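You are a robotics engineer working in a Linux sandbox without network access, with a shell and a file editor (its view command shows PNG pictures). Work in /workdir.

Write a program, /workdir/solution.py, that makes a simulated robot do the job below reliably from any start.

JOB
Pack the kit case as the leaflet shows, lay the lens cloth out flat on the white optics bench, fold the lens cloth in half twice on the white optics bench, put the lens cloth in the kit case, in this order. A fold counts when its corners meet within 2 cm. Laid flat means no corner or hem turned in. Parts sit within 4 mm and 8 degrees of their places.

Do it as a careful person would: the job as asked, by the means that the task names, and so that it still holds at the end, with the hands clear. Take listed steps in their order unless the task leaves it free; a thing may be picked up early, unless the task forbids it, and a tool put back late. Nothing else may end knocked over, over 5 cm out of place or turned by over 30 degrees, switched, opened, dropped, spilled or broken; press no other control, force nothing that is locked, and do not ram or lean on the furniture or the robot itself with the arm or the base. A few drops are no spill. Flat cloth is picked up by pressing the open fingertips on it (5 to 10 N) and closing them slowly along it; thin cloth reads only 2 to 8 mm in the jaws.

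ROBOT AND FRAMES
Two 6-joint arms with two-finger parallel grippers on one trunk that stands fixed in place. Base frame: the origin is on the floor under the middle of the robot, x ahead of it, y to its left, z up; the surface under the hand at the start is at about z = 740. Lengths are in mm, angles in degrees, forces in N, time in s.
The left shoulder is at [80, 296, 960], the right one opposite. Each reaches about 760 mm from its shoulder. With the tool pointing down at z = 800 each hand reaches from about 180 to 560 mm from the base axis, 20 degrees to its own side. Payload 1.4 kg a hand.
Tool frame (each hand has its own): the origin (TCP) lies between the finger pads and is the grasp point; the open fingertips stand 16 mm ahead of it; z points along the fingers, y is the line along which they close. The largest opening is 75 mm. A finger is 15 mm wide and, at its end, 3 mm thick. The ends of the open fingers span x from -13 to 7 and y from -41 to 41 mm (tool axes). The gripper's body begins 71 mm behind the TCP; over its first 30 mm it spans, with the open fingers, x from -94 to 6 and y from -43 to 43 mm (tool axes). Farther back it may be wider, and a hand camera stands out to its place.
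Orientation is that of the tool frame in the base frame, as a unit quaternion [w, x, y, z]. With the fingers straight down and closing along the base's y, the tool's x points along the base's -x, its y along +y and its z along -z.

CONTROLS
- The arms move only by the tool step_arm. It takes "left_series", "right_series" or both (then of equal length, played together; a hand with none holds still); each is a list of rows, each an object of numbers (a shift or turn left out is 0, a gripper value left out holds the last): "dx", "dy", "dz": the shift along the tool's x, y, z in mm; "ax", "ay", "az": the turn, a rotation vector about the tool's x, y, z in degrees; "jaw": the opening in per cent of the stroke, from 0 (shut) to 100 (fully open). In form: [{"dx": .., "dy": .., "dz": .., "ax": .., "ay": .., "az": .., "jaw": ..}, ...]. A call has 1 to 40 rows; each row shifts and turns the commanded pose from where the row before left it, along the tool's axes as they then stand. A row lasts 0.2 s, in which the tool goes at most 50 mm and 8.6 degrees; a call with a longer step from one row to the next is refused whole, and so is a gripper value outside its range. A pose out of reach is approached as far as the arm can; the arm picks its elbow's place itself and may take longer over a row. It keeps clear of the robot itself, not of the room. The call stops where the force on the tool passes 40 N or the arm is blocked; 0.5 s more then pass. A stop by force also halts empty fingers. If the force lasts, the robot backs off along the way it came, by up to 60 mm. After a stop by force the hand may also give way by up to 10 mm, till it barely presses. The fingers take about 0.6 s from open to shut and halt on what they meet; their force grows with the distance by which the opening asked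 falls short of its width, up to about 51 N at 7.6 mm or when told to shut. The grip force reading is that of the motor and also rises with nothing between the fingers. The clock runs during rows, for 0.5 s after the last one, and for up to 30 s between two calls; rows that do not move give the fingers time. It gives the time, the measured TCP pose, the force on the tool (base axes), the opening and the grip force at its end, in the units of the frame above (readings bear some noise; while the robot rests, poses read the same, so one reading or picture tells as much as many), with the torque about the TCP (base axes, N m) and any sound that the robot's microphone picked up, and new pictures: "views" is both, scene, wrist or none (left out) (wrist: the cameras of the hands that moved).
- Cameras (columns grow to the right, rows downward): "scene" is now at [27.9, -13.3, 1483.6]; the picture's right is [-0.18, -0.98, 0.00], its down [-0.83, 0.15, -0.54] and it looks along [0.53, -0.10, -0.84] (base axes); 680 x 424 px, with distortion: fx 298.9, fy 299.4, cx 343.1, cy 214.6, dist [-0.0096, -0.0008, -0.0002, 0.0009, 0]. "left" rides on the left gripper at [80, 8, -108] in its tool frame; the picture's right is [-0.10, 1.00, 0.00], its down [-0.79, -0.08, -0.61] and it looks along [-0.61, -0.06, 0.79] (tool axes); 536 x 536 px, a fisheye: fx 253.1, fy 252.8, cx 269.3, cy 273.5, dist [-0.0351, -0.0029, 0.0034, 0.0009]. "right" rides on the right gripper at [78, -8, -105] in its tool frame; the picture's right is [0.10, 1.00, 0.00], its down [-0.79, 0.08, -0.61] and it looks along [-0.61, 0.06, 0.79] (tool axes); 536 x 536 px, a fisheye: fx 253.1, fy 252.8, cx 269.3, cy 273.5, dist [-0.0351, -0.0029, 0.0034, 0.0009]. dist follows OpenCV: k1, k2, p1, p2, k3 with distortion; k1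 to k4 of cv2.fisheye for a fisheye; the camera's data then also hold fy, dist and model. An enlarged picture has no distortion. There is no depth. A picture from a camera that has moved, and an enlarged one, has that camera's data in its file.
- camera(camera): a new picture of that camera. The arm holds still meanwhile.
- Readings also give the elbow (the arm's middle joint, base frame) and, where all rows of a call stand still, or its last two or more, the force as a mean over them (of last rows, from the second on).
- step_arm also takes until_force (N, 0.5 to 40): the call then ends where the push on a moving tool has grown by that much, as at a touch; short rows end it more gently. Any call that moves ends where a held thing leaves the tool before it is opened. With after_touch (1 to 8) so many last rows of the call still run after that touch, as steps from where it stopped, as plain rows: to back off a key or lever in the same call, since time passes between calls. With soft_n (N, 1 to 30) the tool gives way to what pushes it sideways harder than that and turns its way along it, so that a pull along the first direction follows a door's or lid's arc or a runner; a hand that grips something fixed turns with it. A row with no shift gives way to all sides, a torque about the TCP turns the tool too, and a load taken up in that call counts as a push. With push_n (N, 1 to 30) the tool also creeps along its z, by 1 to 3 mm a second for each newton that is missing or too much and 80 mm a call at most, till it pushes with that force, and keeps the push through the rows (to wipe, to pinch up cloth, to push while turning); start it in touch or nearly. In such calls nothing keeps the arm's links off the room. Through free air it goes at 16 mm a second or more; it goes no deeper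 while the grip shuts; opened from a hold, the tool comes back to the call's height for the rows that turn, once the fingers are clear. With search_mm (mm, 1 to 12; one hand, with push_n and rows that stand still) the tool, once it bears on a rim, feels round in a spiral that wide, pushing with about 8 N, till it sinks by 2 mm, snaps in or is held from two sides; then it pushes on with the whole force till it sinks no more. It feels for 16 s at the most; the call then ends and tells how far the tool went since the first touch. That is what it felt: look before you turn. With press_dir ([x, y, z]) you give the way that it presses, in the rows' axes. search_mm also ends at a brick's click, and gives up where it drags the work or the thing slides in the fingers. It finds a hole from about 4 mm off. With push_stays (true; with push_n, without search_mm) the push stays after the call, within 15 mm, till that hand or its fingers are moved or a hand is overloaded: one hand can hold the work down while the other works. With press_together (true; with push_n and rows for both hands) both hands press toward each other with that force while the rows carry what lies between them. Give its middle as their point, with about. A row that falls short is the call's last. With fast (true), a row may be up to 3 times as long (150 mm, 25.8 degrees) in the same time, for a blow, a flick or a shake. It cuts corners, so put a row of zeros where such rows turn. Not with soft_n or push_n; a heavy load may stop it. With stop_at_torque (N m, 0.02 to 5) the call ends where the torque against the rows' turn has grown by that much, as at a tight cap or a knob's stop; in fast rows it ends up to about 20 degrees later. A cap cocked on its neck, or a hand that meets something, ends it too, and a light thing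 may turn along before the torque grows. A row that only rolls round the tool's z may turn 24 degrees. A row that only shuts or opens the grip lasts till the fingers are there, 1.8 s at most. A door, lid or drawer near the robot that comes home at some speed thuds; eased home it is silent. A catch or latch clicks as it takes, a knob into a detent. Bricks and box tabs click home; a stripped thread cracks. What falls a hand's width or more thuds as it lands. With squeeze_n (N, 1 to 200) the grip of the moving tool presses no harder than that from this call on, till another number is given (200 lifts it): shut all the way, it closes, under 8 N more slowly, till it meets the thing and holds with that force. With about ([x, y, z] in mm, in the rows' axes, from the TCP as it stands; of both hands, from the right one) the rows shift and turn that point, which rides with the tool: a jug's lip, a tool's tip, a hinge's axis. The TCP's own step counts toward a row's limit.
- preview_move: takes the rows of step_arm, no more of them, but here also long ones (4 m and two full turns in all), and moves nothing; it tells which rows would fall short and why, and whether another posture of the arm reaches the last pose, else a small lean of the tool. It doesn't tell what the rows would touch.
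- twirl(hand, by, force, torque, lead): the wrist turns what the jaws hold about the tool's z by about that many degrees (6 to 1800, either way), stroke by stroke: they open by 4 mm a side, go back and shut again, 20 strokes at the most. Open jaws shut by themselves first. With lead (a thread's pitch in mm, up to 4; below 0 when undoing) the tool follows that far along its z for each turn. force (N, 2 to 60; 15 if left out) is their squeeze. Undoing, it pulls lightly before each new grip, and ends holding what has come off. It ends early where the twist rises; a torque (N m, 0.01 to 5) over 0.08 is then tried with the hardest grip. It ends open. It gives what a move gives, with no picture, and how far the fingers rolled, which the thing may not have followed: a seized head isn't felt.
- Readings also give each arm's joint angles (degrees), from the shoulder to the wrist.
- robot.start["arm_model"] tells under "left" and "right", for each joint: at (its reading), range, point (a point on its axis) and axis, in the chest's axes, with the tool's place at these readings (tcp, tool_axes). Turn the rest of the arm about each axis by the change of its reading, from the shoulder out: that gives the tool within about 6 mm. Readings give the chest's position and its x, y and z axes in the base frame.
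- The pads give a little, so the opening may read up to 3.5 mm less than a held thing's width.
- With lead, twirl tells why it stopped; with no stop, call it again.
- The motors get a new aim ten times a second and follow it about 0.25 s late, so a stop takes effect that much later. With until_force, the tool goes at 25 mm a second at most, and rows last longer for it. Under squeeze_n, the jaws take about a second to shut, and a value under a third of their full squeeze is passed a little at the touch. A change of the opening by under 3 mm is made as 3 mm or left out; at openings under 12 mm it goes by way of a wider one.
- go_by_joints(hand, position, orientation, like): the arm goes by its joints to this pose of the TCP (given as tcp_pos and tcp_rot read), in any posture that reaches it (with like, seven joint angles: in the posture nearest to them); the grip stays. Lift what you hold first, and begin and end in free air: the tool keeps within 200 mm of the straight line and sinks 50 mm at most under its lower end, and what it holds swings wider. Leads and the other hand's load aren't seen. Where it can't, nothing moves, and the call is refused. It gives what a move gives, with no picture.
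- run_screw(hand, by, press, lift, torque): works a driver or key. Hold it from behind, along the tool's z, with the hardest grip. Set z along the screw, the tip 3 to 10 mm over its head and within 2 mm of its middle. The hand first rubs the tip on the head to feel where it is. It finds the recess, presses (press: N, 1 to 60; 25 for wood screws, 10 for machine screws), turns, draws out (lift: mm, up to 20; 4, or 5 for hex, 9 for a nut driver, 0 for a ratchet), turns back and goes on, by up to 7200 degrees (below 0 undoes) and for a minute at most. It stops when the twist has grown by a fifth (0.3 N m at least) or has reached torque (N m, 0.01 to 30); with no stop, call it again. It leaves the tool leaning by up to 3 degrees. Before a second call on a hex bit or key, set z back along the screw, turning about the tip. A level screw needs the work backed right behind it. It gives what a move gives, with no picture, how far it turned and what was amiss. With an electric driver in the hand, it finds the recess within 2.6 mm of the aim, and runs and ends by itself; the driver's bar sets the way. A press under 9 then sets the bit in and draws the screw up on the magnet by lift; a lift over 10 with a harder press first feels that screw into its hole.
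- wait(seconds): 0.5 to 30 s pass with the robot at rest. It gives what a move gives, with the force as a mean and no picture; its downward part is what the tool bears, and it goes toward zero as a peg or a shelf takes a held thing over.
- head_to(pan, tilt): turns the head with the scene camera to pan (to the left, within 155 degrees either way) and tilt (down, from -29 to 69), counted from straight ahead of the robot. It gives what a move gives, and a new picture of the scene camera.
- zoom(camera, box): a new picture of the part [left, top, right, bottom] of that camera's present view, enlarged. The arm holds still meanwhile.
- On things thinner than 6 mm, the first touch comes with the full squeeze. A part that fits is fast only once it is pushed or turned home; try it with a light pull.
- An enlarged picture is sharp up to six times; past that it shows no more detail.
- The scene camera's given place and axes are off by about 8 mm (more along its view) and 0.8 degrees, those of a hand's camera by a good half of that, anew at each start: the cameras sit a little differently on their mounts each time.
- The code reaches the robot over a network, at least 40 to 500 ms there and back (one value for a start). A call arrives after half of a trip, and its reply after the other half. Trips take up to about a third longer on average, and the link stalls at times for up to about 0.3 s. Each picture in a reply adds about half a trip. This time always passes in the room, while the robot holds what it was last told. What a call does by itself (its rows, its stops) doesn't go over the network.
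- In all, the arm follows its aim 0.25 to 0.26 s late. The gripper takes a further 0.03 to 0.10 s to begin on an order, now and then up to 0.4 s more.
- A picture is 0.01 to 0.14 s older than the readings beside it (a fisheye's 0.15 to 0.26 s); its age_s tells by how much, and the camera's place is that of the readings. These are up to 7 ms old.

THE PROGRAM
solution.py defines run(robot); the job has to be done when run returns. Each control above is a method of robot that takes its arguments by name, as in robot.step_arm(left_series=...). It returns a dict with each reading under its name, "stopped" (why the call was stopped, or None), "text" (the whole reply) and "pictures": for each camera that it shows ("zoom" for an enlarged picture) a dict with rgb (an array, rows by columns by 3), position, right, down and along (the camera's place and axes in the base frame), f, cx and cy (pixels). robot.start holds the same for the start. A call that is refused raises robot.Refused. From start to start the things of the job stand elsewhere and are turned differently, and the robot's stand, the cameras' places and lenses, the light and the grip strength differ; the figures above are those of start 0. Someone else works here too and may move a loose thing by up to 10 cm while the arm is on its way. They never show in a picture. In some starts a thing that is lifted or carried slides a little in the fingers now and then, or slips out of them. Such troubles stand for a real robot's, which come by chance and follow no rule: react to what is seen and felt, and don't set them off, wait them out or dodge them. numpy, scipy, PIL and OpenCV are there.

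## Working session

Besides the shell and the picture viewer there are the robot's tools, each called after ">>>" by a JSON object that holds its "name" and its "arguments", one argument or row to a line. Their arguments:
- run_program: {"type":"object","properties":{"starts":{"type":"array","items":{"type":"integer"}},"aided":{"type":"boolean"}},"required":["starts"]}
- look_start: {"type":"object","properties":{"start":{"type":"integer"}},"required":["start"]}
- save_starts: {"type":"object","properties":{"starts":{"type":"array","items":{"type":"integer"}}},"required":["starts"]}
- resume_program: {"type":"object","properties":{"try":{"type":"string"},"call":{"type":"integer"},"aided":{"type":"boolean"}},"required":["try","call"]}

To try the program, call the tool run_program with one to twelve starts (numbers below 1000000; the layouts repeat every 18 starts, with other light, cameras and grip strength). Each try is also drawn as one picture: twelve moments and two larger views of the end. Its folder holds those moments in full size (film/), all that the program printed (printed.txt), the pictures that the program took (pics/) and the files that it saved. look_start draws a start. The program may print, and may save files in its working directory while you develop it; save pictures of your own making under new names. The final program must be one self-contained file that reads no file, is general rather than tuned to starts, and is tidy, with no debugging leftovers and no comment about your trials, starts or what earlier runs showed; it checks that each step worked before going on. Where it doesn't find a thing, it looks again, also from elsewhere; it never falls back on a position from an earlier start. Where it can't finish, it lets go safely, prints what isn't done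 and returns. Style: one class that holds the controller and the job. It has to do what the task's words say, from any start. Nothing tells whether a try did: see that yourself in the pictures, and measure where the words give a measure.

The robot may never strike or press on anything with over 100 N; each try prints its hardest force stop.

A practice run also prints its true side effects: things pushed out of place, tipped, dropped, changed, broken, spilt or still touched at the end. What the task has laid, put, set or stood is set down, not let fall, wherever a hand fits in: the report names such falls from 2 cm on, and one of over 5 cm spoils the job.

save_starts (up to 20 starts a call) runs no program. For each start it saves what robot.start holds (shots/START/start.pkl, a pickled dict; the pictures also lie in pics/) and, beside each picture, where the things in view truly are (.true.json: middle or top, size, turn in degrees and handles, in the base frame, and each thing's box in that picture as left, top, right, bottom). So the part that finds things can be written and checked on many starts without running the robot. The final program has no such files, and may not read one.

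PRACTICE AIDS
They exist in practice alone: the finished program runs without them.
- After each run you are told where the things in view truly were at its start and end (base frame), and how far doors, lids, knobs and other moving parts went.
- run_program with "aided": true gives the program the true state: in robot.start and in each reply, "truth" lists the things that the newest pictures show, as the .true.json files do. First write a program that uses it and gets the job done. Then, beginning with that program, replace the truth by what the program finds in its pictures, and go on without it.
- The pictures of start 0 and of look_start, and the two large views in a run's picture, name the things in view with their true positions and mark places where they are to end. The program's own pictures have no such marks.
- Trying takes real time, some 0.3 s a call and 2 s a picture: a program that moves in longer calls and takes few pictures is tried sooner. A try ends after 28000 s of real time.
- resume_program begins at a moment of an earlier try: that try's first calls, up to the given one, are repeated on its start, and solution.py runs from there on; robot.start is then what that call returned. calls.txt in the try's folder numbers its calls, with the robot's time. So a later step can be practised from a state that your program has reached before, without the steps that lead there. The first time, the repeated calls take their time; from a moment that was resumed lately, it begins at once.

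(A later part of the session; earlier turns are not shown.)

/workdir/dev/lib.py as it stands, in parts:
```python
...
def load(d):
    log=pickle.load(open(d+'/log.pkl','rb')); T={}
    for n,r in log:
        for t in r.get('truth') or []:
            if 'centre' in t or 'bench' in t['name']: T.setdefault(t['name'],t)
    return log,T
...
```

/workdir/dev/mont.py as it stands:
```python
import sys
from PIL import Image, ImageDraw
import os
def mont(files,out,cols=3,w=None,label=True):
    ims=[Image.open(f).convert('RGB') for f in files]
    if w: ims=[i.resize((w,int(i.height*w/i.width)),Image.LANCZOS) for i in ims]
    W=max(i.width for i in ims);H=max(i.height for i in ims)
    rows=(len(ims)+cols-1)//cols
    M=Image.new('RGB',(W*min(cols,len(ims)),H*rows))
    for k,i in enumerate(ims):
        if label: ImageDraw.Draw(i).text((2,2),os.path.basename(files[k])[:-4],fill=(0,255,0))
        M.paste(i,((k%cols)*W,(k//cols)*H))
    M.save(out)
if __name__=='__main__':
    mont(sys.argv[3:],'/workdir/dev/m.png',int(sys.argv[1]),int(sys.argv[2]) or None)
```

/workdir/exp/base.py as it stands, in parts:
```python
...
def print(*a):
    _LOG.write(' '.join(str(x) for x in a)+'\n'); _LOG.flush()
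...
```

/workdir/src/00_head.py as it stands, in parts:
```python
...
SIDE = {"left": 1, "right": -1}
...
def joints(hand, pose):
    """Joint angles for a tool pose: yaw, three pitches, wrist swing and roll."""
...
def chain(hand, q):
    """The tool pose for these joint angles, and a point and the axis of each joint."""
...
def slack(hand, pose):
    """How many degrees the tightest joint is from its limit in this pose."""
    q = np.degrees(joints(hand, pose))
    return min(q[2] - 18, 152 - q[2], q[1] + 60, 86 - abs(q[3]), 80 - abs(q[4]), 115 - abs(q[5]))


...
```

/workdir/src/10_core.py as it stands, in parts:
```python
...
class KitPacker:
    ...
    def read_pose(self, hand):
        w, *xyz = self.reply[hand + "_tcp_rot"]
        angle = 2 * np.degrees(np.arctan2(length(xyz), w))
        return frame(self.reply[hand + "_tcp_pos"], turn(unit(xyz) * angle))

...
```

```bash
cd /workdir; cat src/20_motion.py src/50_cloth.py; cat exp/dev.py exp/e10.py
```

```text
    # ------------------------------------------------------------------ motion

    def command_for(self, hand, target):
        """The pose to ask of an arm so that its tool truly gets to the target."""
        pose = target
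        for _ in range(4):
            posture = joints(hand, pose)
            pose = chain(hand, posture)[0] @ inverse(self.true_pose(hand, posture, self.mean)) @ target
        return pose

    def leeway(self, hand, target):
        return slack(hand, self.command_for(hand, target))

    def clearance(self, points, ignore=()):
        """The least distance from these points to the leaflet and to the things on the bench."""
        sheet = self.leaflet @ frame(axes=turn([0, np.degrees(np.arcsin(LEAFLET_SLOPE[0])), 0]))
        gaps = [outside_box(apply(inverse(sheet), points), (-4, -216, -100), (200, 216, 304))]
        for name in set(self.things) - set(ignore):
            local = apply(inverse(self.pose(name)), points)
            if name == "case":
                gaps.append(outside_box(local, *SHAPES[name][0][[0, -1]]))
            else:
                gaps.append(outside_box(np.c_[length(local[:, :2]), local[:, 2]], (-19, -9), (19, HEIGHT[name])))
        return np.min(gaps)

    def hand_points(self, hand, opening):
        """Points all over a hand, in its tool frame."""
        fingers = [(FINGER_END + [0, opening / 2, 0]) * [1, side, 1] for side in (1, -1)]
        return np.concatenate([filled(piece) for piece in fingers + self.hand_bulk(hand, opening)])

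    def move(self, paths, pace=40, relative=False, **options):
        """Leads hands through lists of true poses.

        With relative, each arm keeps its present lag behind its command, so that small steps come true.
        """
        ways = {}
        for hand, path in paths.items():
            lag, twist = gap(self.read_pose(hand), self.aim[hand]) if relative else np.zeros((2, 3))
            commands = [self.command_for(hand, pose) for pose in path]
            ways[hand] = [frame(c[:3, 3] + lag, turn(twist) @ c[:3, :3]) for c in commands]
        return self.follow(ways, pace, **options)

    def follow(self, commands, pace, jaw=None, rest=0, **options):
        """Goes through lists of commanded poses; pace is the longest row, jaw the opening in mm."""
        ways = {hand: [self.aim[hand], *way] for hand, way in commands.items()}
        legs = np.array([[length(np.array(gap(a, b))) for a, b in zip(way, way[1:])] for way in ways.values()])
        counts = np.ceil((legs / [pace, 8]).max((0, 2)) + 1e-6).astype(int)
        steps = {hand: [blend(a, b, (i + 1) / n) for a, b, n in zip(way, way[1:], counts) for i in range(n)]
                 + way[-1:] * rest for hand, way in ways.items()}
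        for first in range(0, counts.sum() + rest, 40):
            reply = self.play({hand: poses[first:first + 40] for hand, poses in steps.items()}, jaw, options)
            if reply["stopped"]:
                break
        return reply

    def play(self, steps, jaw, options):
        """Sends one call's rows and keeps track of the commanded poses."""
        series = {}
        for hand, poses in steps.items():
            poses.insert(0, self.aim[hand])
            changes = [inverse(a) @ b for a, b in zip(poses, poses[1:])]
            rows = [np.r_[change[:3, 3], turn_vector(change[:3, :3])].round(4).tolist() for change in changes]
            series[hand + "_series"] = [dict(zip(("dx", "dy", "dz", "ax", "ay", "az"), row)) for row in rows]
            if jaw is not None:
                series[hand + "_series"][0]["jaw"] = jaw / 0.75
        reply = self.call("step_arm", **series, **options)
        for hand, poses in steps.items():
            read = self.read_pose(hand)
            if "now the measured one" in (reply["stopped"] or ""):
                self.aim[hand], self.aim_known[hand] = read, False
            elif reply["stopped"] or "push_n" in options:
                nearest = min(poses, key=lambda pose: length(np.array(gap(pose, read))) @ [1, 2])
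                self.aim[hand], self.aim_known[hand] = frame(read[:3, 3], nearest[:3, :3]), False
            else:
                self.aim[hand] = poses[-1]
        return reply

    def go(self, hand, *poses, **options):
        return self.move({hand: poses}, **options)

    def travel(self, paths, **options):
        """A move that ends in free air, where the readings tell what the arms have been commanded."""
        reply = self.move(paths, **options)
        if reply["stopped"]:
            raise Setback("the move was stopped: " + reply["stopped"])
        for hand in paths:
            if not self.aim_known[hand]:
                self.aim[hand], self.aim_known[hand] = self.read_pose(hand), True
        return reply

    def loaded(self, hand, command, point, force):
        """The command under which the soft arm stays in a pose while it exerts a force at a point of its tool."""
        posture = joints(hand, command)
        _, pivots, axes = chain(hand, posture)
        return chain(hand, posture + np.cross(axes, apply(command, point) - pivots) @ force / STIFFNESS)[0]

    def press(self, poses, point, forces, **options):
        """Hands press straight down with one force after the other; point is where, in the tool frame."""
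        steps = {hand: [self.loaded(hand, self.command_for(hand, pose), point, -force * UP) for force in forces]
                 for hand, pose in poses.items()}
        return self.follow(steps, 10, **options)

    def grip(self, hands, *openings, **options):
        rows = [{"jaw": opening / 0.75} for opening in openings]
        return self.call("step_arm", **{hand + "_series": rows for hand in hands}, **options)

    def rise(self, hands, height, **options):
        """Lifts hands straight up, to this height of the TCP at the least."""
        return self.travel({hand: [shifted(self.pose(hand), UP * max(0, height - self.place(hand)[2]))]
                            for hand in hands}, **options)

    def park(self, hands, **options):
        """Takes hands out of the scene camera's sight."""
        spots = {hand: frame([250, 520 * SIDE[hand], 980], tool_axes(30 * SIDE[hand])) for hand in hands}
        paths = {hand: [shifted(self.pose(hand), UP * max(0, 870 - self.place(hand)[2])), spot]
                 for hand, spot in spots.items() if length(spot[:3, 3] - self.place(hand)) > 50}
        if paths:
            self.travel(paths, pace=48, **options)

    # ------------------------------------------------------------------ handling cloth

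    def tip(self, hand):
        return apply(self.pose(hand), TIP)

    def reaching(self, hand, point, yaw, least=0):
        """A pose with the fingertips at a point, leaning away from the shoulder as far as the reach needs."""
        across = toward(heading(point - SHOULDER * [1, SIDE[hand], 1]) - 90)
        turns = [turn(lean * across) @ tool_axes(yaw) for lean in range(least, 91, 5)]
        poses = [frame(point - axes @ TIP, axes) for axes in turns]
        return max(poses, key=lambda pose: min(self.leeway(hand, pose), 8))

    def upright(self, hand, point, yaw):
        """A pose with both fingertips level at a point, tilted no more than the reach needs."""
        turns = [tool_axes(yaw, tilt) for tilt in (8, 14, 0, 20, 26, -8, 32, 38)]
        poses = [frame(point - axes @ TIP, axes) for axes in turns]
        return max(poses, key=lambda pose: min(self.leeway(hand, pose), 14))

    def pinch(self, poses, span, force=7):
        """Presses the open fingertips on the cloth and closes them slowly."""
        self.rise(poses, BENCH + 90)
        self.travel({hand: [shifted(pose, 75 * UP), shifted(pose, 30 * UP)] for hand, pose in poses.items()}, jaw=span)
        self.move({hand: [pose] for hand, pose in poses.items()}, pace=10)
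        self.press(poses, TIP, [force])
        self.grip(poses, *np.arange(span - 5, 4, -5), 0, 0, squeeze_n=200)
        self.press(poses, TIP, [0])

    def lead(self, ways, pace=30, **options):
        """Leads fingertips through lists of (point, yaw)."""
        paths = {hand: [self.reaching(hand, np.asarray(point, float), *turned) for point, *turned in way]
                 for hand, way in ways.items()}
        return self.travel(paths, pace=pace, **options)


import pickle, time, traceback
np.set_printoptions(precision=1, suppress=True, linewidth=200)
_LOG = open('out.txt', 'w')
def say(*a):
    _LOG.write(' '.join(('%.2f' % x if isinstance(x, float) else str(x)) for x in a) + '\n'); _LOG.flush()
TN = {'case': 'kit case', 'camera': 'vision camera', 'lens': 'camera lens', 'dust cap': 'dust cap', 'lens cap': 'lens cap'}
class Dev(KitPacker):
    def __init__(s, robot):
        s.log = []; s.T = {}; s.npic = 0; s.t0 = time.time()
        s.note('start', {}, robot.start)
        if 'scene' not in robot.start.get('pictures', {}): robot.start.setdefault('pictures', {})['scene'] = {}
        super().__init__(robot)
    def note(s, name, args, r):
        for t in r.get('truth') or []:
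            if 'centre' in t or 'bench' in t['name']: s.T[t['name']] = t
        s.log.append(dict(name=name, args=args, r=r))
    def state(s): return pickle.dumps({k: v for k, v in s.__dict__.items() if k not in ('robot', 'log', 'reply', 'scene')} | {'scene': {k: v for k, v in s.scene.items() if k not in ('hsv', 'shades', 'rgb')}})
    def call(s, control, **a):
        s.log[-1]['state'] = s.state()
        r = super().call(control, **a); s.note(control, a, r)
        n = len(s.log) - 1
        if control == 'step_arm':
            for h in SIDE:
                if h + '_series' in a:
                    p = s.pose(h); z = p[:3, 2]
                    say(n, 't%.0f/%.0f' % (r['t'], time.time() - s.t0), h[0], p[:3, 3], 'yaw %.0f tilt %.0f' % (heading(p[:3, 1]) - 90, np.degrees(np.arccos(-z[2]))), 'F', np.array(r[h + '_contact_force']).round().astype(int), 'op %.1f' % r[h + '_opening'],
                        ' '.join('%s=%s' % (k[:5], v) for k, v in a.items() if 'series' not in k and k not in ('press_dir', 'views')), 'REACH' * any('out of reach' in k for k in r), (r['stopped'] or '')[:60], r.get('heard', ''))
        else: say(n, control, a)
        return r
    def errors(s, names):
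        return {n: (apply(s.pose(n), UP * HEIGHT[n] / 2) - s.T[TN[n]]['centre']).round(1).tolist() for n in names if n in s.things and TN[n] in s.T}
    def observe(s, view, names=None, starts=0):
        h = view['camera']; a = s.pose(h) if h in SIDE else None
        o = super().observe(view, names, starts)
        say('    obs', h[0], ' '.join('%s%d' % (k.replace('dust cap', 'Y').replace('lens cap', 'R')[:3], 100 * v) for k, v in o.items()), np.r_[gap(a, s.pose(h))] if h in SIDE else '')
        return o
    def resume(s, run, n):
        L = pickle.load(open('/workdir/runs/%s/log.pkl' % run, 'rb')); st = pickle.loads(L[n]['state']); st.pop('t0'); st.pop('npic')
        s.log = [dict(name='pad', r={})] * n + s.log
        s.__dict__.update(st); s.scene['rgb'] = np.zeros((424, 680, 3), np.uint8)
    def save(s):
        s.log[-1]['state'] = s.state(); pickle.dump(s.log, open('log.pkl', 'wb'))
def run(robot):
    k = Dev(robot)
    try: main(k)
    except Exception: say(traceback.format_exc()); print('EXC')
    finally: k.save()
def _cl(s, tag='', at=None, half=230):
    at = np.array([420, 60, 740.]) if at is None else np.array(at, float)
    v = s.close_up(at + box((-half, half), (-half, half), (0,))); t = s.T['lens cloth']; s.npic += 1
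    im = v['rgb'][..., ::-1].copy(); cv2.putText(im, '%d %s' % (len(s.log) - 1, tag), (5, 22), 0, .8, (255, 0, 0), 2); cv2.imwrite('c%02d.png' % s.npic, im)
    c = np.array(t['own_corners']) + (s.place('case') - s.T['kit case']['centre']) * [1, 1, 0]
    say('CLOTH', len(s.log) - 1, tag, c.round().astype(int).tolist(), t['lies_open'], t['top_z'], 'sides', length(c - np.roll(c, -1, 0)).round(), {k: v for k, v in t.items() if k not in ('name', 'centre', 'corners', 'top_z', 'own_corners', 'lies_open', 'box')} or '')
    return c
Dev.cl = _cl
def main(k):
    k.resume('013_start4',158); L,R='left','right'
    def both(*way,y=50,**kw): k.lead({h:[([x,y+SIDE[h]*w/2,z],SIDE[h]*yaw,lean) for x,z,w,yaw,lean in way] for h in SIDE},**kw)
    def far(c):
        f=c[np.argsort(-c[:,0])[:2]]; f=f[np.argsort(-f[:,1])]; a=heading(f[0]-f[1])-90
        k.pinch({h:k.upright(h,at_height(p-5*toward(a+45*SIDE[h]),740),a-45*SIDE[h]) for h,p in zip(SIDE,f)},30)
    far(k.cl('start')); k.cl('pinched')
    both((520,900,262,-70,0),(560,1060,270,-90,0),(625,1050,272,-90,0),rest=3); k.cl('up',[520,50,900],200)
    both((590,1000,272,-95,40),(350,775,272,-130,40),(325,745,272,-130,40),pace=20); k.cl('down')
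    k.grip(SIDE,10); both((305,760,310,-130,40),(300,830,330,-90,20),pace=15); c=k.cl('open')
    k.park(SIDE); c=k.cl('free')
```

```bash
cd /workdir; cat src/30_find.py src/40_pack.py; sed -n 92,106p src/10_core.py
```

```text
    # ------------------------------------------------------------------ finding things

    def find_pattern(self, pattern, corner, down):
        """The pose on the bench in which a brightness pattern fits the scene best, and its correlation.

        In the thing's own frame, the pattern's rows begin at corner and follow each other along down.
        """
        shades = np.array([list(map(float, row)) for row in pattern.split()])
        rows, columns = np.indices(shades.shape).reshape(2, -1, 1) + 0.5
        cells = corner + 30 * rows * down - 30 * columns * np.array([0, 1, 0])
        shades = unit(shades.ravel() - shades.mean())
        image = blur(self.scene["rgb"].min(2), 2.5)
        best = (-1, np.array([550, 0, BENCH]), 0)
        for step, count, yaws in ((16, 20, (-20, -7, 7, 20)), (3, 6, range(-8, 9, 2))):
            _, middle, facing = best
            spots = middle + grid(np.arange(-count, count), np.arange(-2 * count, 2 * count), 0).reshape(-1, 3) * step
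            for yaw in facing + np.array(yaws):
                seen = sample(image, self.project(self.scene, spots[:, None] + cells @ turn(UP * yaw).T))
                seen -= seen.mean(1, keepdims=True)
                score = seen @ shades / np.hypot(length(seen), 8 * np.sqrt(len(cells)))
                best = max(best, (score.max(), spots[score.argmax()], yaw), key=lambda entry: entry[0])
        return frame(best[1], turn(UP * best[2])), best[0]

    def find_front_edge(self):
        """Walks from the case toward the robot till the bench's white ends."""
        case = self.place("case")
        view = self.close_up(box((150, case[0]), (case[1] + 150, case[1] + 500), (BENCH,)))
        xs = np.arange(case[0], 150, -1.0)
        pixels = self.project(view, grid(xs, case[1] + np.arange(150, 500, 5)))
        profile = np.percentile(sample(view["rgb"].min(2), pixels), 70, axis=1)
        return xs[np.argmax(np.r_[profile[:-1] < 0.8 * np.median(profile[:80]), True])]

    def spot(self, name):
        """Places on the bench where the scene picture shows something like this part, the likeliest first."""
        points = grid(np.arange(190, 860, 3), np.arange(-720, 720, 3), BENCH + 0.6 * HEIGHT[name])
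        pixels = self.project(self.scene, points)
        like, blue, dark = (sample(coloured(self.scene, key), pixels, 0) for key in (name, "camera", "lens"))
        free = np.all([length((points - self.place(other))[..., :2]) > 28 * (other != name) for other in self.things], 0)
        like = free & (like if name in CAPS else blue | dark)
        gaudy = free & sample(self.scene["hsv"][1] > 0.3, pixels, 0) & ~like
        score = blur(like, 2.5) - 1.5 * blur(like, 10) - blur(gaudy, 10)
        peaks = (score == ndimage.maximum_filter(score, 13)) & (score > 0.12) & in_picture(self.scene, pixels)
        score += blur(blue, 5) * {"camera": 2, "lens": -1}.get(name, 0)
        spots = points[peaks][np.argsort(-score[peaks])]
        return [at_height(point, BENCH) for point in spots if not self.hidden(self.scene, point)]

    def find_part(self, name):
        """Looks for a part that stands on the bench, and checks its outline in an enlarged picture."""
        for spot in self.spot(name)[:4]:
            view = self.close_up(spot + box((-50, 50), (-50, 50), (0, 50)))
            trials = []
            for yaw in (0, 30, 60) if name == "camera" else (0,):
                self.put(name, frame(spot, turn(UP * yaw)), [5, 5, 0, 0, 0, 15 * (name == "camera")])
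                before = self.belief()
                trials.append((self.observe(view, [name], 3).get(name, 0), self.belief()))
                self.restore(before)
            share, belief = max(trials, key=lambda trial: trial[0])
            if share > 0.76:
                self.restore(belief)
                return True
        self.things.pop(name, None)
        return False

    def find_case(self):
        case, _ = self.find_pattern(CASE_PRINT, np.array([178, 135, 30]), np.array([-1, 0, 0]))
        view = self.close_up(apply(case, 1.25 * SHAPES["case"][0]))
        if "case" in self.things and self.observe(view, ["case"]).get("case", 0) > 0.7:
            return True
        self.put("case", case, [6, 6, 0, 0, 0, 3])
        return self.observe(view, ["case"], 4).get("case", 0) > 0.6

    def look_for(self, *names):
        """Finds the leaflet, the case and these parts, turning the head elsewhere if need be."""
        self.park(SIDE)
        missing = ["case", *names]
        for aside in (0, -250, 250, -100):
            self.face([480, aside, BENCH])
            leaflet, fit = self.find_pattern(LEAFLET_PRINT, 298 * LEAFLET_SLOPE + [0, 210, 0], -LEAFLET_SLOPE)
            if fit > 0.6:
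                self.leaflet = leaflet
            if self.leaflet is not None and self.find_case():
                missing = [name for name in missing if name != "case" and not self.find_part(name)]
            if not missing:
                return
        raise Setback("not found: " + ", ".join(missing))

    def survey(self):
        """Finds all things and learns the errors of both arms."""
        self.look_for(*PARTS)
        self.front_edge = self.find_front_edge()
        for hand in SIDE:
            self.park(set(SIDE) - {hand})
            self.calibrate(hand)

    def calibrate(self, hand):
        """Shows a hand's camera the things from several poses, from which the filter learns the arm's errors."""
        side = SIDE[hand]
        middle = np.mean([self.place(name) for name in self.things], 0)
        middle[0] = min(middle[0], self.leaflet[0, 3] - 80, 480)
        bearing = heading(middle - SHOULDER * [1, side, 1])
        known = 0
        for back, height, swing, tilt, roll in ((110, 900, 0, 10, 0), (130, 870, 40, 20, 0), (60, 870, -20, 25, 12),
                                                (150, 850, 10, 0, -12), (50, 920, 45, 15, 10)):
            yaw = bearing + side * swing
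            pose = frame(at_height(middle - back * toward(yaw), height), tool_axes(yaw, tilt, roll))
            while slack(hand, pose) < 20 and pose[0, 3] > 250:
                pose = shifted(pose, -10 * toward(bearing))
            view = self.view(self.travel({hand: [pose]}, rest=1, views="wrist"), hand)
            before = self.belief()
            shares = self.observe(view, starts=6 if known < 2 else 2)
            if known or sum(shares.get(name, 0) > 0.7 for name in self.things) >= min(3, len(self.things)):
                known += 1
            else:
                self.restore(before)
        if known < 2:
            raise Setback("the %s hand's camera did not recognise the things" % hand)

    # ------------------------------------------------------------------ packing the parts

    TILTS = (12, 22, 32, 42)

    def seat(self, name):
        base, place = SEATS[name]
        return self.pose(base) @ frame(place)

    def holding(self, name, goal):
        """The pose of the hand that holds a part when the part is at the goal."""
        return goal @ inverse(self.pose(name)) @ self.pose(self.things[name][0])

    def ease(self, hand, pose, body, ignore):
        """How comfortably a hand gets down to this pose; below 0 it cannot."""
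        leeway = min(self.leeway(hand, pose), self.leeway(hand, shifted(pose, 60 * UP)))
        if leeway < 0:
            return -1
        room = min(self.clearance(apply(pose, body) + lift * UP, ignore) for lift in (0, 25, 60))
        swing = abs(wrap(heading(pose[:3, 1]) - 90 - np.degrees(joints(hand, pose)[0])))
        return -1 if room < 1 else 100 + min(leeway, 30) + 4 * min(room, 12) - 0.3 * swing

    def best_turn(self, hand, name, in_hand, goal):
        """The goal, turned as the part's symmetry allows so that it suits the hand best, and how well it does."""
        body, ignore = self.hand_points(hand, WIDTH[name] + 14), (name, "case", SEATS[name][0])
        goals = [goal @ frame(axes=turn(UP * yaw)) for yaw in range(0, 360, 90 if name == "camera" else 15)]
        scores = [self.ease(hand, option @ inverse(in_hand), body, ignore) for option in goals]
        return goals[np.argmax(scores)], max(scores)

    def choose_grasp(self, hand, name, goal):
        """The tool pose in which to grasp a standing part so that it can be set down at the goal, or None."""
        part = self.pose(name)
        body = self.hand_points(hand, WIDTH[name] + 22)
        options = []
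        for yaw in heading(part[:3, 0]) + np.arange(0, 360, 90 if name == "camera" else 15):
            for tilt in self.TILTS:
                axes = tool_axes(yaw, tilt)
                position = part[:3, 3] - axes @ [-2, 0, 8]
                position[2] = part[2, 3] + (3 if name in CAPS else 25) - (axes @ [7, 0, 16])[2]
                if slack(hand, frame(position, axes)) > -19:
                    options.append((self.ease(hand, frame(position, axes), body, (name,)), frame(position, axes), tilt))
        options = sorted((option for option in options if option[0] > 0), key=lambda option: -option[0])
        best, best_score = None, 0
        for wanted in self.TILTS:
            for score, grasp, tilt in [option for option in options if option[2] == wanted][:1]:
                at_goal = self.best_turn(hand, name, inverse(grasp) @ part, goal)[1]
                if at_goal > 0 and score + at_goal - 0.7 * tilt > best_score:
                    best, best_score = grasp, score + at_goal - 0.7 * tilt
        return best

    def route(self, hand, target, body, ignore, floor):
        """Poses on the straight way to the target, each as low as the things below it and the floor allow."""
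        start = self.pose(hand)
        count = int(max(length(np.array(gap(start, target))) / [25, 8])) + 2
        poses = [blend(start, target, share) for share in np.linspace(0, 1, count)]
        heights = []
        for pose in poses:
            points, z = apply(pose, body) - pose[2, 3] * UP, floor
            while self.clearance(points + z * UP, ignore) < 20 and z < floor + 75:
                z += 5
            heights.append(z)
        heights = ndimage.maximum_filter1d(heights, 3)
        poses = [frame(at_height(pose[:3, 3], z), pose[:3, :3]) for pose, z in zip(poses, heights)]
        for pose in poses[1:-1]:
            while pose[0, 3] > 300 and (self.clearance(apply(pose, body), self.things) < 15 or slack(hand, pose) < -17):
                pose[0, 3] -= 10
        return poses + [target]

    def pick(self, hand, name, grasp):
        """Grasps a standing part, watching it with the hand's camera on the way down."""
        offset, wide = inverse(self.pose(name)) @ grasp, WIDTH[name] + 22
        hover = shifted(grasp, 60 * UP)
        way = self.route(hand, hover, self.hand_points(hand, wide), (), max(hover[2, 3], min(self.place(hand)[2], 880)))
        for lift in (60, 32, 0):
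            target = shifted(self.pose(name) @ offset, lift * UP)
            if lift == 60:
                reply = self.travel({hand: way}, jaw=wide, rest=1, views="wrist")
            else:
                reply = self.travel({hand: [target]}, pace=10, relative=lift == 0, rest=1, views="wrist")
            self.doubt(name, [0.7, 0.7, 0, 0, 0, 0])
            if self.observe(self.view(reply, hand), starts=2 * (lift == 60)).get(name, 0) < 0.5:
                raise Setback("the %s is not where it was" % name)
        if self.place(hand)[2] - target[2, 3] > 5:
            raise Setback("the hand did not get down to the " + name)
        self.grip([hand], WIDTH[name] + 12, WIDTH[name] + 4, 0, 0, squeeze_n=30)
        if abs(self.opening(hand) - WIDTH[name] + 1.5) > 4:
            raise Setback("the %s was not grasped squarely" % name)
        in_hand = inverse(self.pose(hand)) @ self.pose(name)
        in_hand[:3, :3], in_hand[1, 3] = offset[:3, :3].T, 0
        self.put(name, self.pose(hand) @ in_hand, [1.5, 1, 2, 1.5, 1.5, 0.5], hand)
        reply = self.rise([hand], self.place(hand)[2] + 15, pace=8, rest=1, views="wrist")
        self.observe(self.view(reply, hand), starts=2)
        self.check_hold(hand, name)

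    def check_hold(self, hand, name):
        if self.opening(hand) < WIDTH[name] - 4.5:
            raise Setback("the %s slipped in the fingers" % name)

    def carry(self, hand, name, goal):
        """Carries a part, low over the bench, to a goal pose."""
        in_hand = inverse(self.pose(hand)) @ self.pose(name)
        load = apply(in_hand, np.r_[ring(20, 0), ring(10, 0), ring(20, HEIGHT[name])])
        body = np.r_[self.hand_points(hand, WIDTH[name]), load]
        floor = self.place(hand)[2] - self.place(name)[2] + BENCH + 14
        self.travel({hand: self.route(hand, self.holding(name, goal), body, (name,), floor)}, pace=26)
        self.check_hold(hand, name)

    def inspect_hold(self, hand, name):
        """Sees from two sides how a part sits in the fingers, and that the case is where it was."""
        for spread in (1, 6):
            self.doubt(name, spread * np.array([1, 1, 1.5, 1.5, 1.5, 0.3]))
            views = self.picture(hand), self.close_up(self.place(name) + box((-70, 70), (-120, 120), (-30, 50)))
            near, far = (self.observe(view, starts=2 * spread) for view in views)
            self.check_hold(hand, name)
            if min(near.get(name, 0), far.get(name, 1), max(near.get("case", 0), far.get("case", 0))) > 0.6:
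                return
        raise Setback("the %s or the case is not as expected" % name)

    def touch_down(self, hand, name, goal):
        """Lowers a held part to a pose. Friction bends the way alike each time, so a miss is aimed off."""
        pose, bias = self.holding(name, goal), np.zeros(3)
        for _ in range(5):
            self.go(hand, shifted(pose, bias + 11 * UP), shifted(pose, bias - UP), pace=4)
            self.check_hold(hand, name)
            miss = (self.place(name) - goal[:3, 3]) * [1, 1, 0]
            if length(miss) < 0.8:
                break
            bias -= 0.7 * miss

    def release(self, hand, name, pose, parent=None):
        self.grip([hand], WIDTH[name] + 4, WIDTH[name] + 14)
        self.put(name, pose, [1.5, 1.5, 1.5, 2, 2, 2] if parent else [2, 2, 0, 0, 0, 3], parent)
        self.rise([hand], self.place(hand)[2] + 55, pace=12)

    def insert(self, hand, name):
        """Brings a held part over its seat, lowers it in and lets go."""
        goal = self.best_turn(hand, name, inverse(self.pose(hand)) @ self.pose(name), self.seat(name))[0]
        turned, depth = inverse(self.seat(name)) @ goal, DEPTH[name]
        self.carry(hand, name, shifted(goal, (depth + 22) * UP))
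        for attempt in range(6):
            self.inspect_hold(hand, name)
            goal = self.seat(name) @ turned
            self.touch_down(hand, name, shifted(goal, depth * UP + 1.3 * (attempt > 1) * toward(90 * attempt)))
            foot = (inverse(self.pose(hand)) @ self.pose(name))[:3, 3]
            home = shifted(self.pose(hand), (goal[2, 3] - self.place(name)[2]) * UP)
            if name in CAPS:
                self.listen(name, self.press({hand: shifted(home, 2 * UP)}, foot, [9, 9, 1]))
                break
            self.go(hand, shifted(home, (depth - 12) * UP), pace=3, relative=True)
            if self.place(name)[2] - goal[2, 3] < depth - 6:
                self.go(hand, home, pace=4, relative=True)
                self.press({hand: home}, foot, [3, 0.5])
                break
            self.travel({hand: [shifted(home, (depth + 16) * UP)]}, pace=6)
        else:
            raise Setback("the %s did not go in" % name)
        self.check_hold(hand, name)
        self.release(hand, name, goal, SEATS[name][0])

    def listen(self, cap, reply):
        if any(sound in str(reply.get("heard")) for sound in ("snap", "click")):
            self.clicked.add(cap)

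    def press_home(self, name, forces, aside=(0, 0, 0)):
        """Presses on a part's top with shut fingertips, harder and harder, till it clicks."""
        hand, tip = "right", np.array([4, 0, 16])
        top = apply(self.pose(name), HEIGHT[name] * UP) + aside
        for tilt in (10, 15, 20, 25, 30):
            axes = tool_axes(heading(top - SHOULDER * [1, -1, 1]), tilt)
            pose = frame(top - axes @ tip, axes)
            if self.leeway(hand, pose) > 20:
                break
        self.travel({hand: [shifted(pose, 35 * UP)]}, jaw=0, rest=2)
        self.travel({hand: [shifted(pose, 6 * UP)]}, pace=8, relative=True)
        for force in forces:
            reply = self.press({hand: pose}, tip, [force], rest=1)
            self.listen(name, reply)
            if reply["stopped"] or name in self.clicked:
                break
        if self.aim_known[hand]:
            self.press({hand: pose}, tip, [force / 2, 0])
        self.rise([hand], top[2] + 55, pace=12)

    def misfit(self, name):
        """How far a part is seen to be from its seat, in mm."""
        self.doubt(name, [1, 1, 1, 2, 2, 1])
        seat = self.seat(name)[:3, 3]
        axes = tool_axes(heading(seat - SHOULDER * [1, -1, 1]), 22)
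        reply = self.travel({"right": [frame(at_height(seat, BENCH + 135), axes)]}, jaw=70, rest=1, views="wrist")
        views = self.view(reply, "right"), self.close_up(seat + box((-70, 70), (-110, 110), (0, 50)))
        if max([self.observe(view, starts=2).get(name, 0) for view in views]) < 0.6:
            return np.inf
        offset = inverse(self.seat(name)) @ self.pose(name)
        return length(apply(offset, HEIGHT[name] * UP) - HEIGHT[name] * UP)

    def free_spot(self, name):
        """A place on the bench for a part, in easy reach of both hands."""
        spots = grid(np.arange(self.front_edge + 50, 500, 20), np.arange(-100, 101, 20)).reshape(-1, 3)
        return max(spots, key=lambda p: min(self.clearance(p[None], (name,)), 70) - 0.1 * length(p[:2] - [380, -20]))

    def set_down(self, hand, name, spot):
        """Stands a held part on the bench."""
        goal = self.best_turn(hand, name, inverse(self.pose(hand)) @ self.pose(name), spot)[0]
        self.carry(hand, name, shifted(goal, 14 * UP))
        self.go(hand, self.holding(name, shifted(goal, -3 * UP)), pace=4)
        self.release(hand, name, goal)

    def fetch(self, name):
        """Takes a part into the right hand; the left hand first brings it within reach if need be."""
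        grasp = self.choose_grasp("right", name, self.seat(name))
        if grasp is None:
            spot = frame(self.free_spot(name), turn(UP * 40))
            grasp = self.choose_grasp("left", name, spot)
            if grasp is None:
                raise Setback("no hand can grasp the " + name)
            self.park(["right"])
            self.pick("left", name, grasp)
            self.set_down("left", name, spot)
            self.look_for(name)
            grasp = self.choose_grasp("right", name, self.seat(name))
            if grasp is None:
                raise Setback("the right hand cannot grasp the " + name)
        self.pick("right", name, grasp)

    def pack(self, name):
        """Gets one part into its seat and sees that it is there."""
        if name not in self.things:
            self.look_for(name)
        if length(self.place(name) - self.seat(name)[:3, 3]) > 7:
            self.fetch(name)
            self.insert("right", name)
        misfit = self.misfit(name)
        for attempt in range(4):
            if misfit > 8 or misfit < 3 and (name in self.clicked or name not in CAPS):
                break
            forces = (3, 10, 15, 20, 24, 27) if name in CAPS else (3, 8)
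            self.press_home(name, forces, 5 * (attempt > 0) * toward(120 * attempt))
            misfit = self.misfit(name)
        if misfit > 3 and name not in self.clicked:
            raise Setback("the %s is not in its seat" % name)

    def recover(self, name):
        """Frees the hands after a setback with a part, and forgets where it was."""
        hand = self.things.get(name, [None])[0]
        if hand in SIDE and self.opening(hand) > WIDTH[name] - 9:
            self.rise([hand], BENCH + 100, pace=8)
            self.set_down(hand, name, frame(self.free_spot(name)))
        self.things.pop(name, None)
        for hand in SIDE:
            if self.place(hand)[2] < BENCH + 120:
                self.grip([hand], 52, 52)
                self.rise([hand], BENCH + 130, pace=15)
        """What the arm's model leaves unexplained holds only near the posture where it was seen."""
        slot, kept = self.slots[hand + " play"], np.exp(-travel / 0.7)
        self.mean[slot] *= kept
        self.cov[slot] *= kept
        self.cov[:, slot] *= kept
        self.doubt(hand + " play", self.PLAY * np.sqrt(1 - kept ** 2))

    def put(self, name, pose, spread, parent=None):
        """Notes that a thing is about at this pose, and rides with a hand or another thing if given."""
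        self.things[name] = (parent, inverse(self.pose(parent)) @ pose)
        self.reset(name, spread)

    def true_pose(self, hand, posture, mean):
        zero, gain, base, play = (mean[self.slots[hand + term]] for term in (" zero", " gain", " base", " play"))
        pose = chain(hand, posture + np.radians(zero + gain * (posture - MID_POSTURE)))[0]
```

```bash
cd /workdir; cat runs/014_start4/out.txt | cut -c1-260; cat dev/lib.py dev/v.sh dev/mk.sh dev/ed.py; python3 -c "
import pickle
L=pickle.load(open('runs/014_start4/log.pkl','rb'))
for n in (169,171,172,174): print(n, L[n]['name'], L[n]['r']['text'][:1500]); print()
"
```

```text
159 zoom {'camera': 'scene', 'box': [214, 154, 465, 311]}
CLOTH 159 start [[327, 179, 747], [328, -102, 753], [506, -131, 743], [551, 163, 741]] 0.77 764.00 sides [281. 181. 297. 225.] 
160 t315/1 l [248.4 523.2 979.3] yaw 30 tilt 0 F [0 1 0] op 20.2    
160 t315/1 r [ 253.9 -523.5  985.7] yaw -30 tilt 0 F [ 0  0 -1] op 19.8    
161 t319/3 l [546.7 162.8 789.5] yaw -54 tilt 8 F [2 0 0] op 30.2    
161 t319/3 r [ 505.3 -128.4  788.9] yaw 36 tilt 8 F [3 1 0] op 29.8    
162 t320/5 l [546.9 163.5 759.5] yaw -54 tilt 8 F [1 0 0] op 30.2    
162 t320/5 r [ 505.  -129.7  758.6] yaw 36 tilt 8 F [0 0 0] op 29.8    
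163 t322/7 l [545.5 164.5 754.8] yaw -54 tilt 8 F [-2  1  7] op 30.2    
163 t322/7 r [ 503.9 -129.   756.6] yaw 36 tilt 8 F [-2 -1  6] op 29.8    
164 t329/18 l [542.7 160.2 755.2] yaw -54 tilt 8 F [ 0 -1  8] op 0.0 squee=200   
164 t329/18 r [ 501.9 -126.4  757. ] yaw 36 tilt 8 F [1 0 8] op 0.0 squee=200   
165 t331/20 l [543.1 160.1 757.1] yaw -54 tilt 8 F [ 2 -1  1] op 0.0    
165 t331/20 r [ 502.3 -126.5  759.2] yaw 36 tilt 8 F [-2 -1  1] op 0.0    
166 zoom {'camera': 'scene', 'box': [214, 154, 465, 311]}
CLOTH 166 pinched [[335, 179, 745], [342, -101, 751], [499, -118, 741], [553, 161, 741]] 0.77 772.00 sides [280. 158. 284. 219.] 
167 t335/24 l [ 614.2  186.5 1063.4] yaw -87 tilt 40 F [-2  0 -1] op 0.0    
167 t335/24 r [ 616.3  -90.7 1062.6] yaw 83 tilt 45 F [0 1 1] op 0.0    
168 zoom {'camera': 'scene', 'box': [241, 105, 459, 240]}
CLOTH 168 up [[335, 179, 745], [342, -101, 751], [508, -126, 746], [556, 161, 741]] 0.77 772.00 sides [280. 168. 291. 222.] 
169 t341/28 l [319.5 191.8 761.4] yaw -135 tilt 40 F [0 0 2] op 0.0  REACH  
169 t341/28 r [320.9 -91.7 758.8] yaw -230 tilt 40 F [-1  1  0] op 0.0  REACH  
170 zoom {'camera': 'scene', 'box': [214, 154, 465, 311]}
CLOTH 170 down [[333, 179, 743], [337, -102, 752], [508, -126, 746], [556, 161, 741]] 0.77 772.00 sides [281. 173. 291. 224.] 
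171 t343/31 l [318.9 190.8 761.4] yaw -135 tilt 40 F [1 0 0] op 9.9    
171 t343/31 r [320.6 -91.1 758.7] yaw -230 tilt 40 F [-1  0  1] op 9.9    
172 t344/33 l [318.9 191.9 761.6] yaw -135 tilt 40 F [ 1 -1  1] op 9.9  REACH  
172 t344/33 r [312.6 -98.6 761.2] yaw -230 tilt 40 F [2 0 1] op 9.9  REACH  
173 zoom {'camera': 'scene', 'box': [214, 154, 465, 311]}
CLOTH 173 open [[326, 183, 743], [345, -101, 752], [508, -126, 746], [556, 161, 741]] 0.78 772.00 sides [285. 165. 291. 231.] 
174 t345/36 l [319.  191.5 761.7] yaw -135 tilt 40 F [0 0 0] op 9.9  REACH  
174 t345/36 r [312.  -96.9 764.2] yaw -226 tilt 41 F [ 0 -1 -2] op 9.9  REACH  
175 zoom {'camera': 'scene', 'box': [214, 154, 465, 311]}
CLOTH 175 free [[326, 183, 743], [345, -101, 752], [508, -126, 746], [556, 161, 741]] 0.78 772.00 sides [285. 165. 291. 231.] 
import glob, pickle, os, time, sys
os.environ['OMP_NUM_THREADS']=os.environ['OPENBLAS_NUM_THREADS']='1'
_src=''.join(open(f).read() for f in sorted(glob.glob('/workdir/src/[0-9]*.py')))
open('/tmp/_sol.py','w').write(_src)
exec(compile(_src,'/tmp/_sol.py','exec'))
np.set_printoptions(precision=1,suppress=True,linewidth=170)
TN={'case':'kit case','camera':'vision camera','lens':'camera lens','dust cap':'dust cap','lens cap':'lens cap'}
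def load(d):
    log=pickle.load(open(d+'/log.pkl','rb')); T={}
    for n,r in log:
        for t in r.get('truth') or []:
            if 'centre' in t or 'bench' in t['name']: T.setdefault(t['name'],t)
    return log,T
class Fake:
    Refused=ValueError
    def __init__(s,start): s.start=start; s.next=None
    def any(s): return s.next
def feed(k,r): k.robot.next=r; k.call('any')
def overlay(k,view,names=None,z=2):
    names=names or list(k.things)+list(SIDE)
    im=cv2.resize(view['rgb'],None,fx=z,fy=z,interpolation=cv2.INTER_CUBIC)
    o,P,_,_=k.outline(view,names,k.mean)
    for i,n in enumerate(names):
        for u in k.project(view,apply(k.pose(n),P[o==i])): cv2.circle(im,(int(((u[0]+.5)*z-.5)*16),int(((u[1]+.5)*z-.5)*16)),14,(0,255,0),-1,cv2.LINE_AA,4)
    return im
def show(ims,cols=3,out='/workdir/dev/m.png'):
    H=max(i.shape[0] for i in ims);W=max(i.shape[1] for i in ims); cols=min(cols,len(ims))
    M=np.zeros((H*((len(ims)+cols-1)//cols),W*cols,3),np.uint8)
    for j,i in enumerate(ims): M[j//cols*H:,j%cols*W:][:i.shape[0],:i.shape[1]]=i if i.ndim==3 else i[...,None]
    cv2.imwrite(out,M[...,::-1])
def whisk(k,view,names=None,z=2,gain=8,reach=4):
    names=names or list(k.things)+list(SIDE)
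    im=cv2.resize(view['rgb'],None,fx=z,fy=z,interpolation=cv2.INTER_CUBIC)
    o,P,D,K=k.outline(view,names,k.mean); px=lambda u:tuple(int(((c+.5)*z-.5)*16) for c in u)
    for i,n in enumerate(names):
        if not (o==i).any(): continue
        u=k.project(view,apply(k.pose(n),P[o==i])); nn=unit(k.project(view,apply(k.pose(n),P[o==i]+.1*D[o==i]))-u)[:,::-1]*[1,-1]
        off,ok=k.find_edges(view,u,nn,K[o==i],np.full(len(u),float(reach)))
        for a,b,c,d in zip(u,nn,off,ok):
            if d: cv2.line(im,px(a),px(a+b*c*gain),(0,255,0),1,cv2.LINE_AA,4)
            else: cv2.circle(im,px(a),18,(0,0,255),-1,cv2.LINE_AA,4)
    return im
def L(run): return pickle.load(open(glob.glob('/workdir/runs/'+run+'/log.pkl')[0],'rb'))
def at(log,n):
    """controller as it was right after call n returned (before any observe)"""
    k=KitPacker.__new__(KitPacker); k.robot=Fake(None); k.__dict__.update(pickle.loads(log[n-1]['state']))
    k.reply=[e['r'] for e in log[:n] if 'left_tcp_pos' in e['r']][-1]; feed(k,log[n]['r'])
    sc=[e['r'] for e in log[:n+1] if e['r'].get('pictures',{}).get('scene')]
    if sc: k.scene=k.view(sc[-1],'scene')
    p=log[n]['r'].get('pictures',{})
    return k,[k.view(log[n]['r'],'scene' if c=='zoom' else c,c) for c in p]
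def truth(log,n,name):
    for e in log[n::-1]:
        for t in e['r'].get('truth') or []:
            if t['name']==TN.get(name,name) and 'centre' in t: return t
def crop(k,v,im,name,z,half=110):
    u=(k.project(v,apply(k.pose(name),UP*HEIGHT[name]/2))*z).astype(int); return cv2.getRectSubPix(im,(2*half,2*half),(float(u[0]),float(u[1])))
#!/bin/bash
# v.sh [run prefix] [cols] [width]: montage of c*.png + CLOTH lines of the newest run
cd /workdir; d=$(ls -d runs/${1}* | tail -1); echo $d; grep -E "CLOTH|Error|SETB|REACH|stopped|File|NOTE" $d/out.txt | cut -c1-170; python3 dev/mont.py ${2:-4} ${3:-400} $d/c[0-9]*.png
#!/bin/bash
cd /workdir; if [ $# = 0 ]; then cat src/[0-9]*.py > solution.py; else cat src/[0-9]*.py exp/dev.py "$@" > solution.py; fi; python3 -m py_compile solution.py; python3 -m pyflakes solution.py 2>/dev/null | grep -v redefin | head
def sub(f,*pairs):
    p='/workdir/src/'+f if not f.startswith('/') else f; s=open(p).read()
    for a,b in zip(pairs[::2],pairs[1::2]):
        assert s.count(a)==1,(s.count(a),a[:80]); s=s.replace(a,b)
    open(p,'w').write(s)
def meth(f,name,new):
    """replace a whole def (method or function) by new text"""
    import re
    p='/workdir/src/'+f if not f.startswith('/') else f; s=open(p).read()
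    m=re.search(r'^( *)(@staticmethod\n *)?def %s\('%name,s,re.M); ind=m.group(1)
    e=re.compile(r'\n\n+(?= {0,%d}\S)'%len(ind)).search(s,m.end())
    end=e.start() if e else len(s.rstrip('\n'))
    s=s[:m.start()]+new.strip('\n')+s[end:] if new.strip() else s[:m.start()]+s[e.end() if e else len(s):]
    open(p,'w').write(s)
169 step_arm t: 341.1
left_tcp_pos: [306.5, 197.2, 764.4]
left_tcp_rot: [0.264, 0.845, 0.404, 0.23]
left_contact_force: [-0.2, -0.2, 1.9]
left_wrist_torque: [0.02, 0.07, 0.0]
left_opening: 0.0
left_grip_force: 40.5
left_joint angles: [38.0, 30.9, 0.0, 174.0, -65.0, 99.5, -94.3]
left_elbow: [183.0, 204.0, 1187.0]
left hand out of reach, approached as far as the arm can: row 23 (row 23: the arm would meet the robot's body; short by 5.0 mm and 0.0 degrees)
right_tcp_pos: [299.5, -71.3, 769.9]
right_tcp_rot: [-0.34, 0.838, -0.402, 0.145]
right_contact_force: [-1.0, 1.2, 0.5]
right_wrist_torque: [-0.03, -0.01, -0.02]
right_opening: 0.0
right_grip_force: 40.4
right_joint angles: [56.1, 26.6, 0.0, 158.6, -47.6, 100.1, -76.5]
right_elbow: [137.0, -185.0, 1195.9]
left joints allow a turn about the tool's z of: [0.0, -100.0]
right joints allow a turn about the tool's z of: [100.0, -10.0]
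chest position: [-0.1, 0.1, 960.0]
chest axes: [[1.0, 0.0, 0.0], [0.0, 1.0, 0.0], [0.0, 0.0, 1.0]]
head pan, tilt: [10.1, 60.1]

171 step_arm t: 342.6
left_tcp_pos: [305.9, 196.2, 764.4]
left_tcp_rot: [0.264, 0.846, 0.403, 0.229]
left_contact_force: [0.9, 0.4, -0.4]
left_mean force: [0.41, 0.43, 0.2]
left_wrist_torque: [-0.02, 0.02, -0.01]
left_opening: 9.9
left_grip_force: 0.1
left_joint angles: [38.2, 30.9, 0.0, 174.1, -64.9, 99.5, -94.3]
left_elbow: [182.1, 203.9, 1187.0]
right_tcp_pos: [299.2, -70.7, 769.9]
right_tcp_rot: [-0.341, 0.838, -0.401, 0.144]
right_contact_force: [-1.1, 0.2, 0.8]
right_mean force: [-0.01, -0.2, 0.21]
right_wrist_torque: [0.0, -0.01, -0.01]
right_opening: 9.9
right_grip_force: 0.0
right_joint angles: [56.2, 26.6, 0.0, 158.6, -47.6, 100.1, -76.6]
right_elbow: [137.0, -185.0, 1195.9]
left joints allow a turn about the tool's z of: [0.0, -100.0]
right joints allow a turn about the tool's z of: [100.0, -10.0]
chest position: [-0.1, 0.1, 960.0]
chest axes: [[1.0, 0.0, 0.0], [0.0, 1.0, 0.0], [0.0, 0.0, 1.0]]
head pan, tilt: [10.1, 60.1]

172 step_arm t: 343.6
left_tcp_pos: [305.9, 197.3, 764.6]
left_tcp_rot: [0.265, 0.845, 0.404, 0.229]
left_contact_force: [0.7, -0.6, 0.8]
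left_wrist_torque: [0.01, 0.01, 0.01]
left_opening: 9.9
left_grip_force: 0.0
left_joint angles: [38.1, 30.9, 0.0, 174.2, -65.3, 99.5, -94.3]
left_elbow: [183.1, 204.0, 1186.1]
left hand out of reach, approached as far as the arm can: row 1 (row 1: joint 3 at its end (1 is at the shoulder); short by 9.0 mm and 0.0 degrees)
right_tcp_pos: [291.3, -78.4, 772.2]
right_tcp_rot: [-0.337, 0.84, -0.4, 0.143]
right_contact_force: [1.9, -0.1, 0.9]
right_wrist_torque: [-0.03, 0.01, 0.04]
right_opening: 9.9
right_grip_force: 0.0
right_joint angles: [56.8, 24.7, 0.0, 160.8, -47.4, 100.4, -76.2]
right_elbow: [131.0, -191.0, 1200.1]
left joints allow a turn about the tool's z of: [0.0, -100.0]
right joints allow a turn about the tool's z of: [90.0, 0.0]
chest position: [-0.1, 0.1, 960.0]
chest axes: [[1.0, 0.0, 0.0], [0.0, 1.0, 0.0], [0.0, 0.0, 1.0]]
head pan, tilt: [10.1, 60.1]

174 step_arm t: 345.0
left_tcp_pos: [306.0, 196.9, 764.7]
left_tcp_rot: [0.265, 0.845, 0.404, 0.229]
left_contact_force: [0.4, 0.3, 0.1]
left_wrist_torque: [-0.01, -0.01, 0.0]
left_opening: 9.9
left_grip_force: 0.0
left_joint angles: [38.1, 30.9, 0.0, 174.2, -65.3, 99.5, -94.3]
left_elbow: [182.0, 204.0, 1186.0]
left hand out of reach, approached as far as the arm can: row 1 (row 1: the arm would meet the robot's body; short by 7.0 mm and 7.0 degrees)
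right_tcp_pos: [290.5, -76.9, 775.6]
right_tcp_rot: [-0.346, 0.845, -0.379, 0.151]
right_contact_force: [0.2, -0.8, -1.6]
right_wrist_torque: [0.04, 0.01, -0.02]
right_opening: 9.9
right_grip_force: 0.0
right_joint angles: [57.2, 25.1, 0.0, 162.1, -50.7, 100.5, -78.6]
right_elbow: [132.0, -189.0, 1199.0]
right hand out of reach, approached as far as the arm can: row 1 (row 1: the arm would meet the robot's body; short by 3.0 mm and 4.0 degrees)
left joints allow a turn about the tool's z of: [0.0, -100.0]
right joints allow a turn about the tool's z of: [90.0, 0.0]
chest position: [-0.1, 0.1, 960.0]
chest axes: [[1.0, 0.0, 0.0], [0.0, 1.0, 0.0], [0.0, 0.0, 1.0]]
head pan, tilt: [10.1, 60.1]
```

```bash
cd /workdir; cat > /tmp/a.py <<'E'
exec(open('dev/lib.py').read())
log=L('014_start4')
S=pickle.load(open(glob.glob('shots/*/start.pkl')[0],'rb'))
for j in S['arm_model']['left']['joints'] if 'joints' in S['arm_model']['left'] else S['arm_model']['left'].items(): print(j)
for n in (161,167,169,172,174):
    r=log[n]['r']
    for h in SIDE:
        k=KitPacker.__new__(KitPacker); k.reply=r; p=k.read_pose(h); print(n,h,np.degrees(joints(h,p)),r[h+'_joint angles'],'slack %.0f'%slack(h,p), chain(h,joints(h,p))[1][3:5].round().tolist())
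print(log[159]['r']['truth'][-1] if log[159]['r'].get('truth') else None)
E
python3 /tmp/a.py; dev/v.sh 014 3 520 >/dev/null
```

```text
('at', [45.82, 20.28, 0.0, 84.81, 74.67, 90.26, 45.6])
('range', [[-148.0, 173.0], [-88.0, 118.0], [0.0, 0.0], [2.0, 175.0], [-88.0, 88.0], [2.0, 178.0], [-118.0, 118.0]])
('point', [[60.0, 300.0, -40.9], [73.9, 285.6, 0.0], [73.9, 285.6, 0.0], [137.7, 220.0, 247.6], [313.4, 39.2, 241.8], [341.2, 10.6, 168.0], [313.9, 39.0, 132.5]])
('axis', [[0.0, 0.0, -1.0], [0.7172, 0.6969, 0.0], [0.0, 0.0, 0.0], [0.7172, 0.6969, 0.0], [0.7172, 0.6969, 0.0], [0.6969, -0.7172, 0.0043], [-0.0063, -0.0001, 1.0]])
('slides', [False, False, False, False, False, False, False])
('tcp', [270.7, 39.1, 1.2])
('tool_axes', [[-1.0, 0.0038, -0.0063], [0.0038, 1.0, 0.0001], [0.0063, 0.0001, -1.0]])
161 left [-16.2  60.   42.8  70.5  -5.   36. ] [16.2, 60.0, 0.0, 56.6, 56.8, 85.0, -36.0] slack 16 [[535.0, 162.0, 1036.0], [543.0, 159.0, 963.0]]
161 right [ 24.4  53.6  55.1  60.5   1.6 -10.7] [24.3, 53.5, 0.0, 69.0, 46.7, 88.4, -10.7] slack 26 [[490.0, -106.0, 1036.0], [502.0, -100.0, 963.0]]
167 left [-15.8  32.3  41.2  67.2   3.   74.2] [15.8, 32.1, 0.0, 55.2, 53.2, 93.0, -74.3] slack 19 [[448.0, 190.0, 1255.0], [493.0, 178.0, 1198.0]]
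167 right [ 27.8  38.5  32.7  61.1  -4.1 -63.2] [27.8, 38.5, 0.0, 46.4, 47.4, 94.2, -63.2] slack 15 [[434.0, -102.0, 1248.0], [483.0, -77.0, 1198.0]]
169 left [-38.2  31.1 160.3 -51.4   9.7  94.2] [38.0, 30.9, 0.0, 174.0, -65.0, 99.5, -94.3] slack -8 [[144.0, 234.0, 939.0], [181.0, 205.0, 882.0]]
169 right [ 56.2  26.6 144.8 -33.7 -10.2 -76.5] [56.1, 26.6, 0.0, 158.6, -47.6, 100.1, -76.5] slack 7 [[158.0, -154.0, 947.0], [185.0, -112.0, 892.0]]
172 left [-38.2  31.1 160.5 -51.6   9.5  94.2] [38.1, 30.9, 0.0, 174.2, -65.3, 99.5, -94.3] slack -8 [[143.0, 235.0, 939.0], [181.0, 205.0, 882.0]]
172 right [ 56.8  24.7 147.1 -33.7 -10.4 -76.2] [56.8, 24.7, 0.0, 160.8, -47.4, 100.4, -76.2] slack 5 [[151.0, -161.0, 950.0], [178.0, -119.0, 895.0]]
174 left [-38.2  30.9 160.4 -51.4   9.5  94.1] [38.1, 30.9, 0.0, 174.2, -65.3, 99.5, -94.3] slack -8 [[143.0, 234.0, 939.0], [181.0, 205.0, 882.0]]
174 right [ 57.2  25.1 148.3 -36.7 -10.4 -78.6] [57.2, 25.1, 0.0, 162.1, -50.7, 100.5, -78.6] slack 4 [[147.0, -165.0, 949.0], [175.0, -122.0, 895.0]]
{'name': 'kit case', 'centre': [448.0, -255.0, 757.0], 'size': [220.0, 296.0, 34.0], 'yaw': -90.0, 'tilt': 0, 'foot_top_z': [740.0, 774.0]}
```

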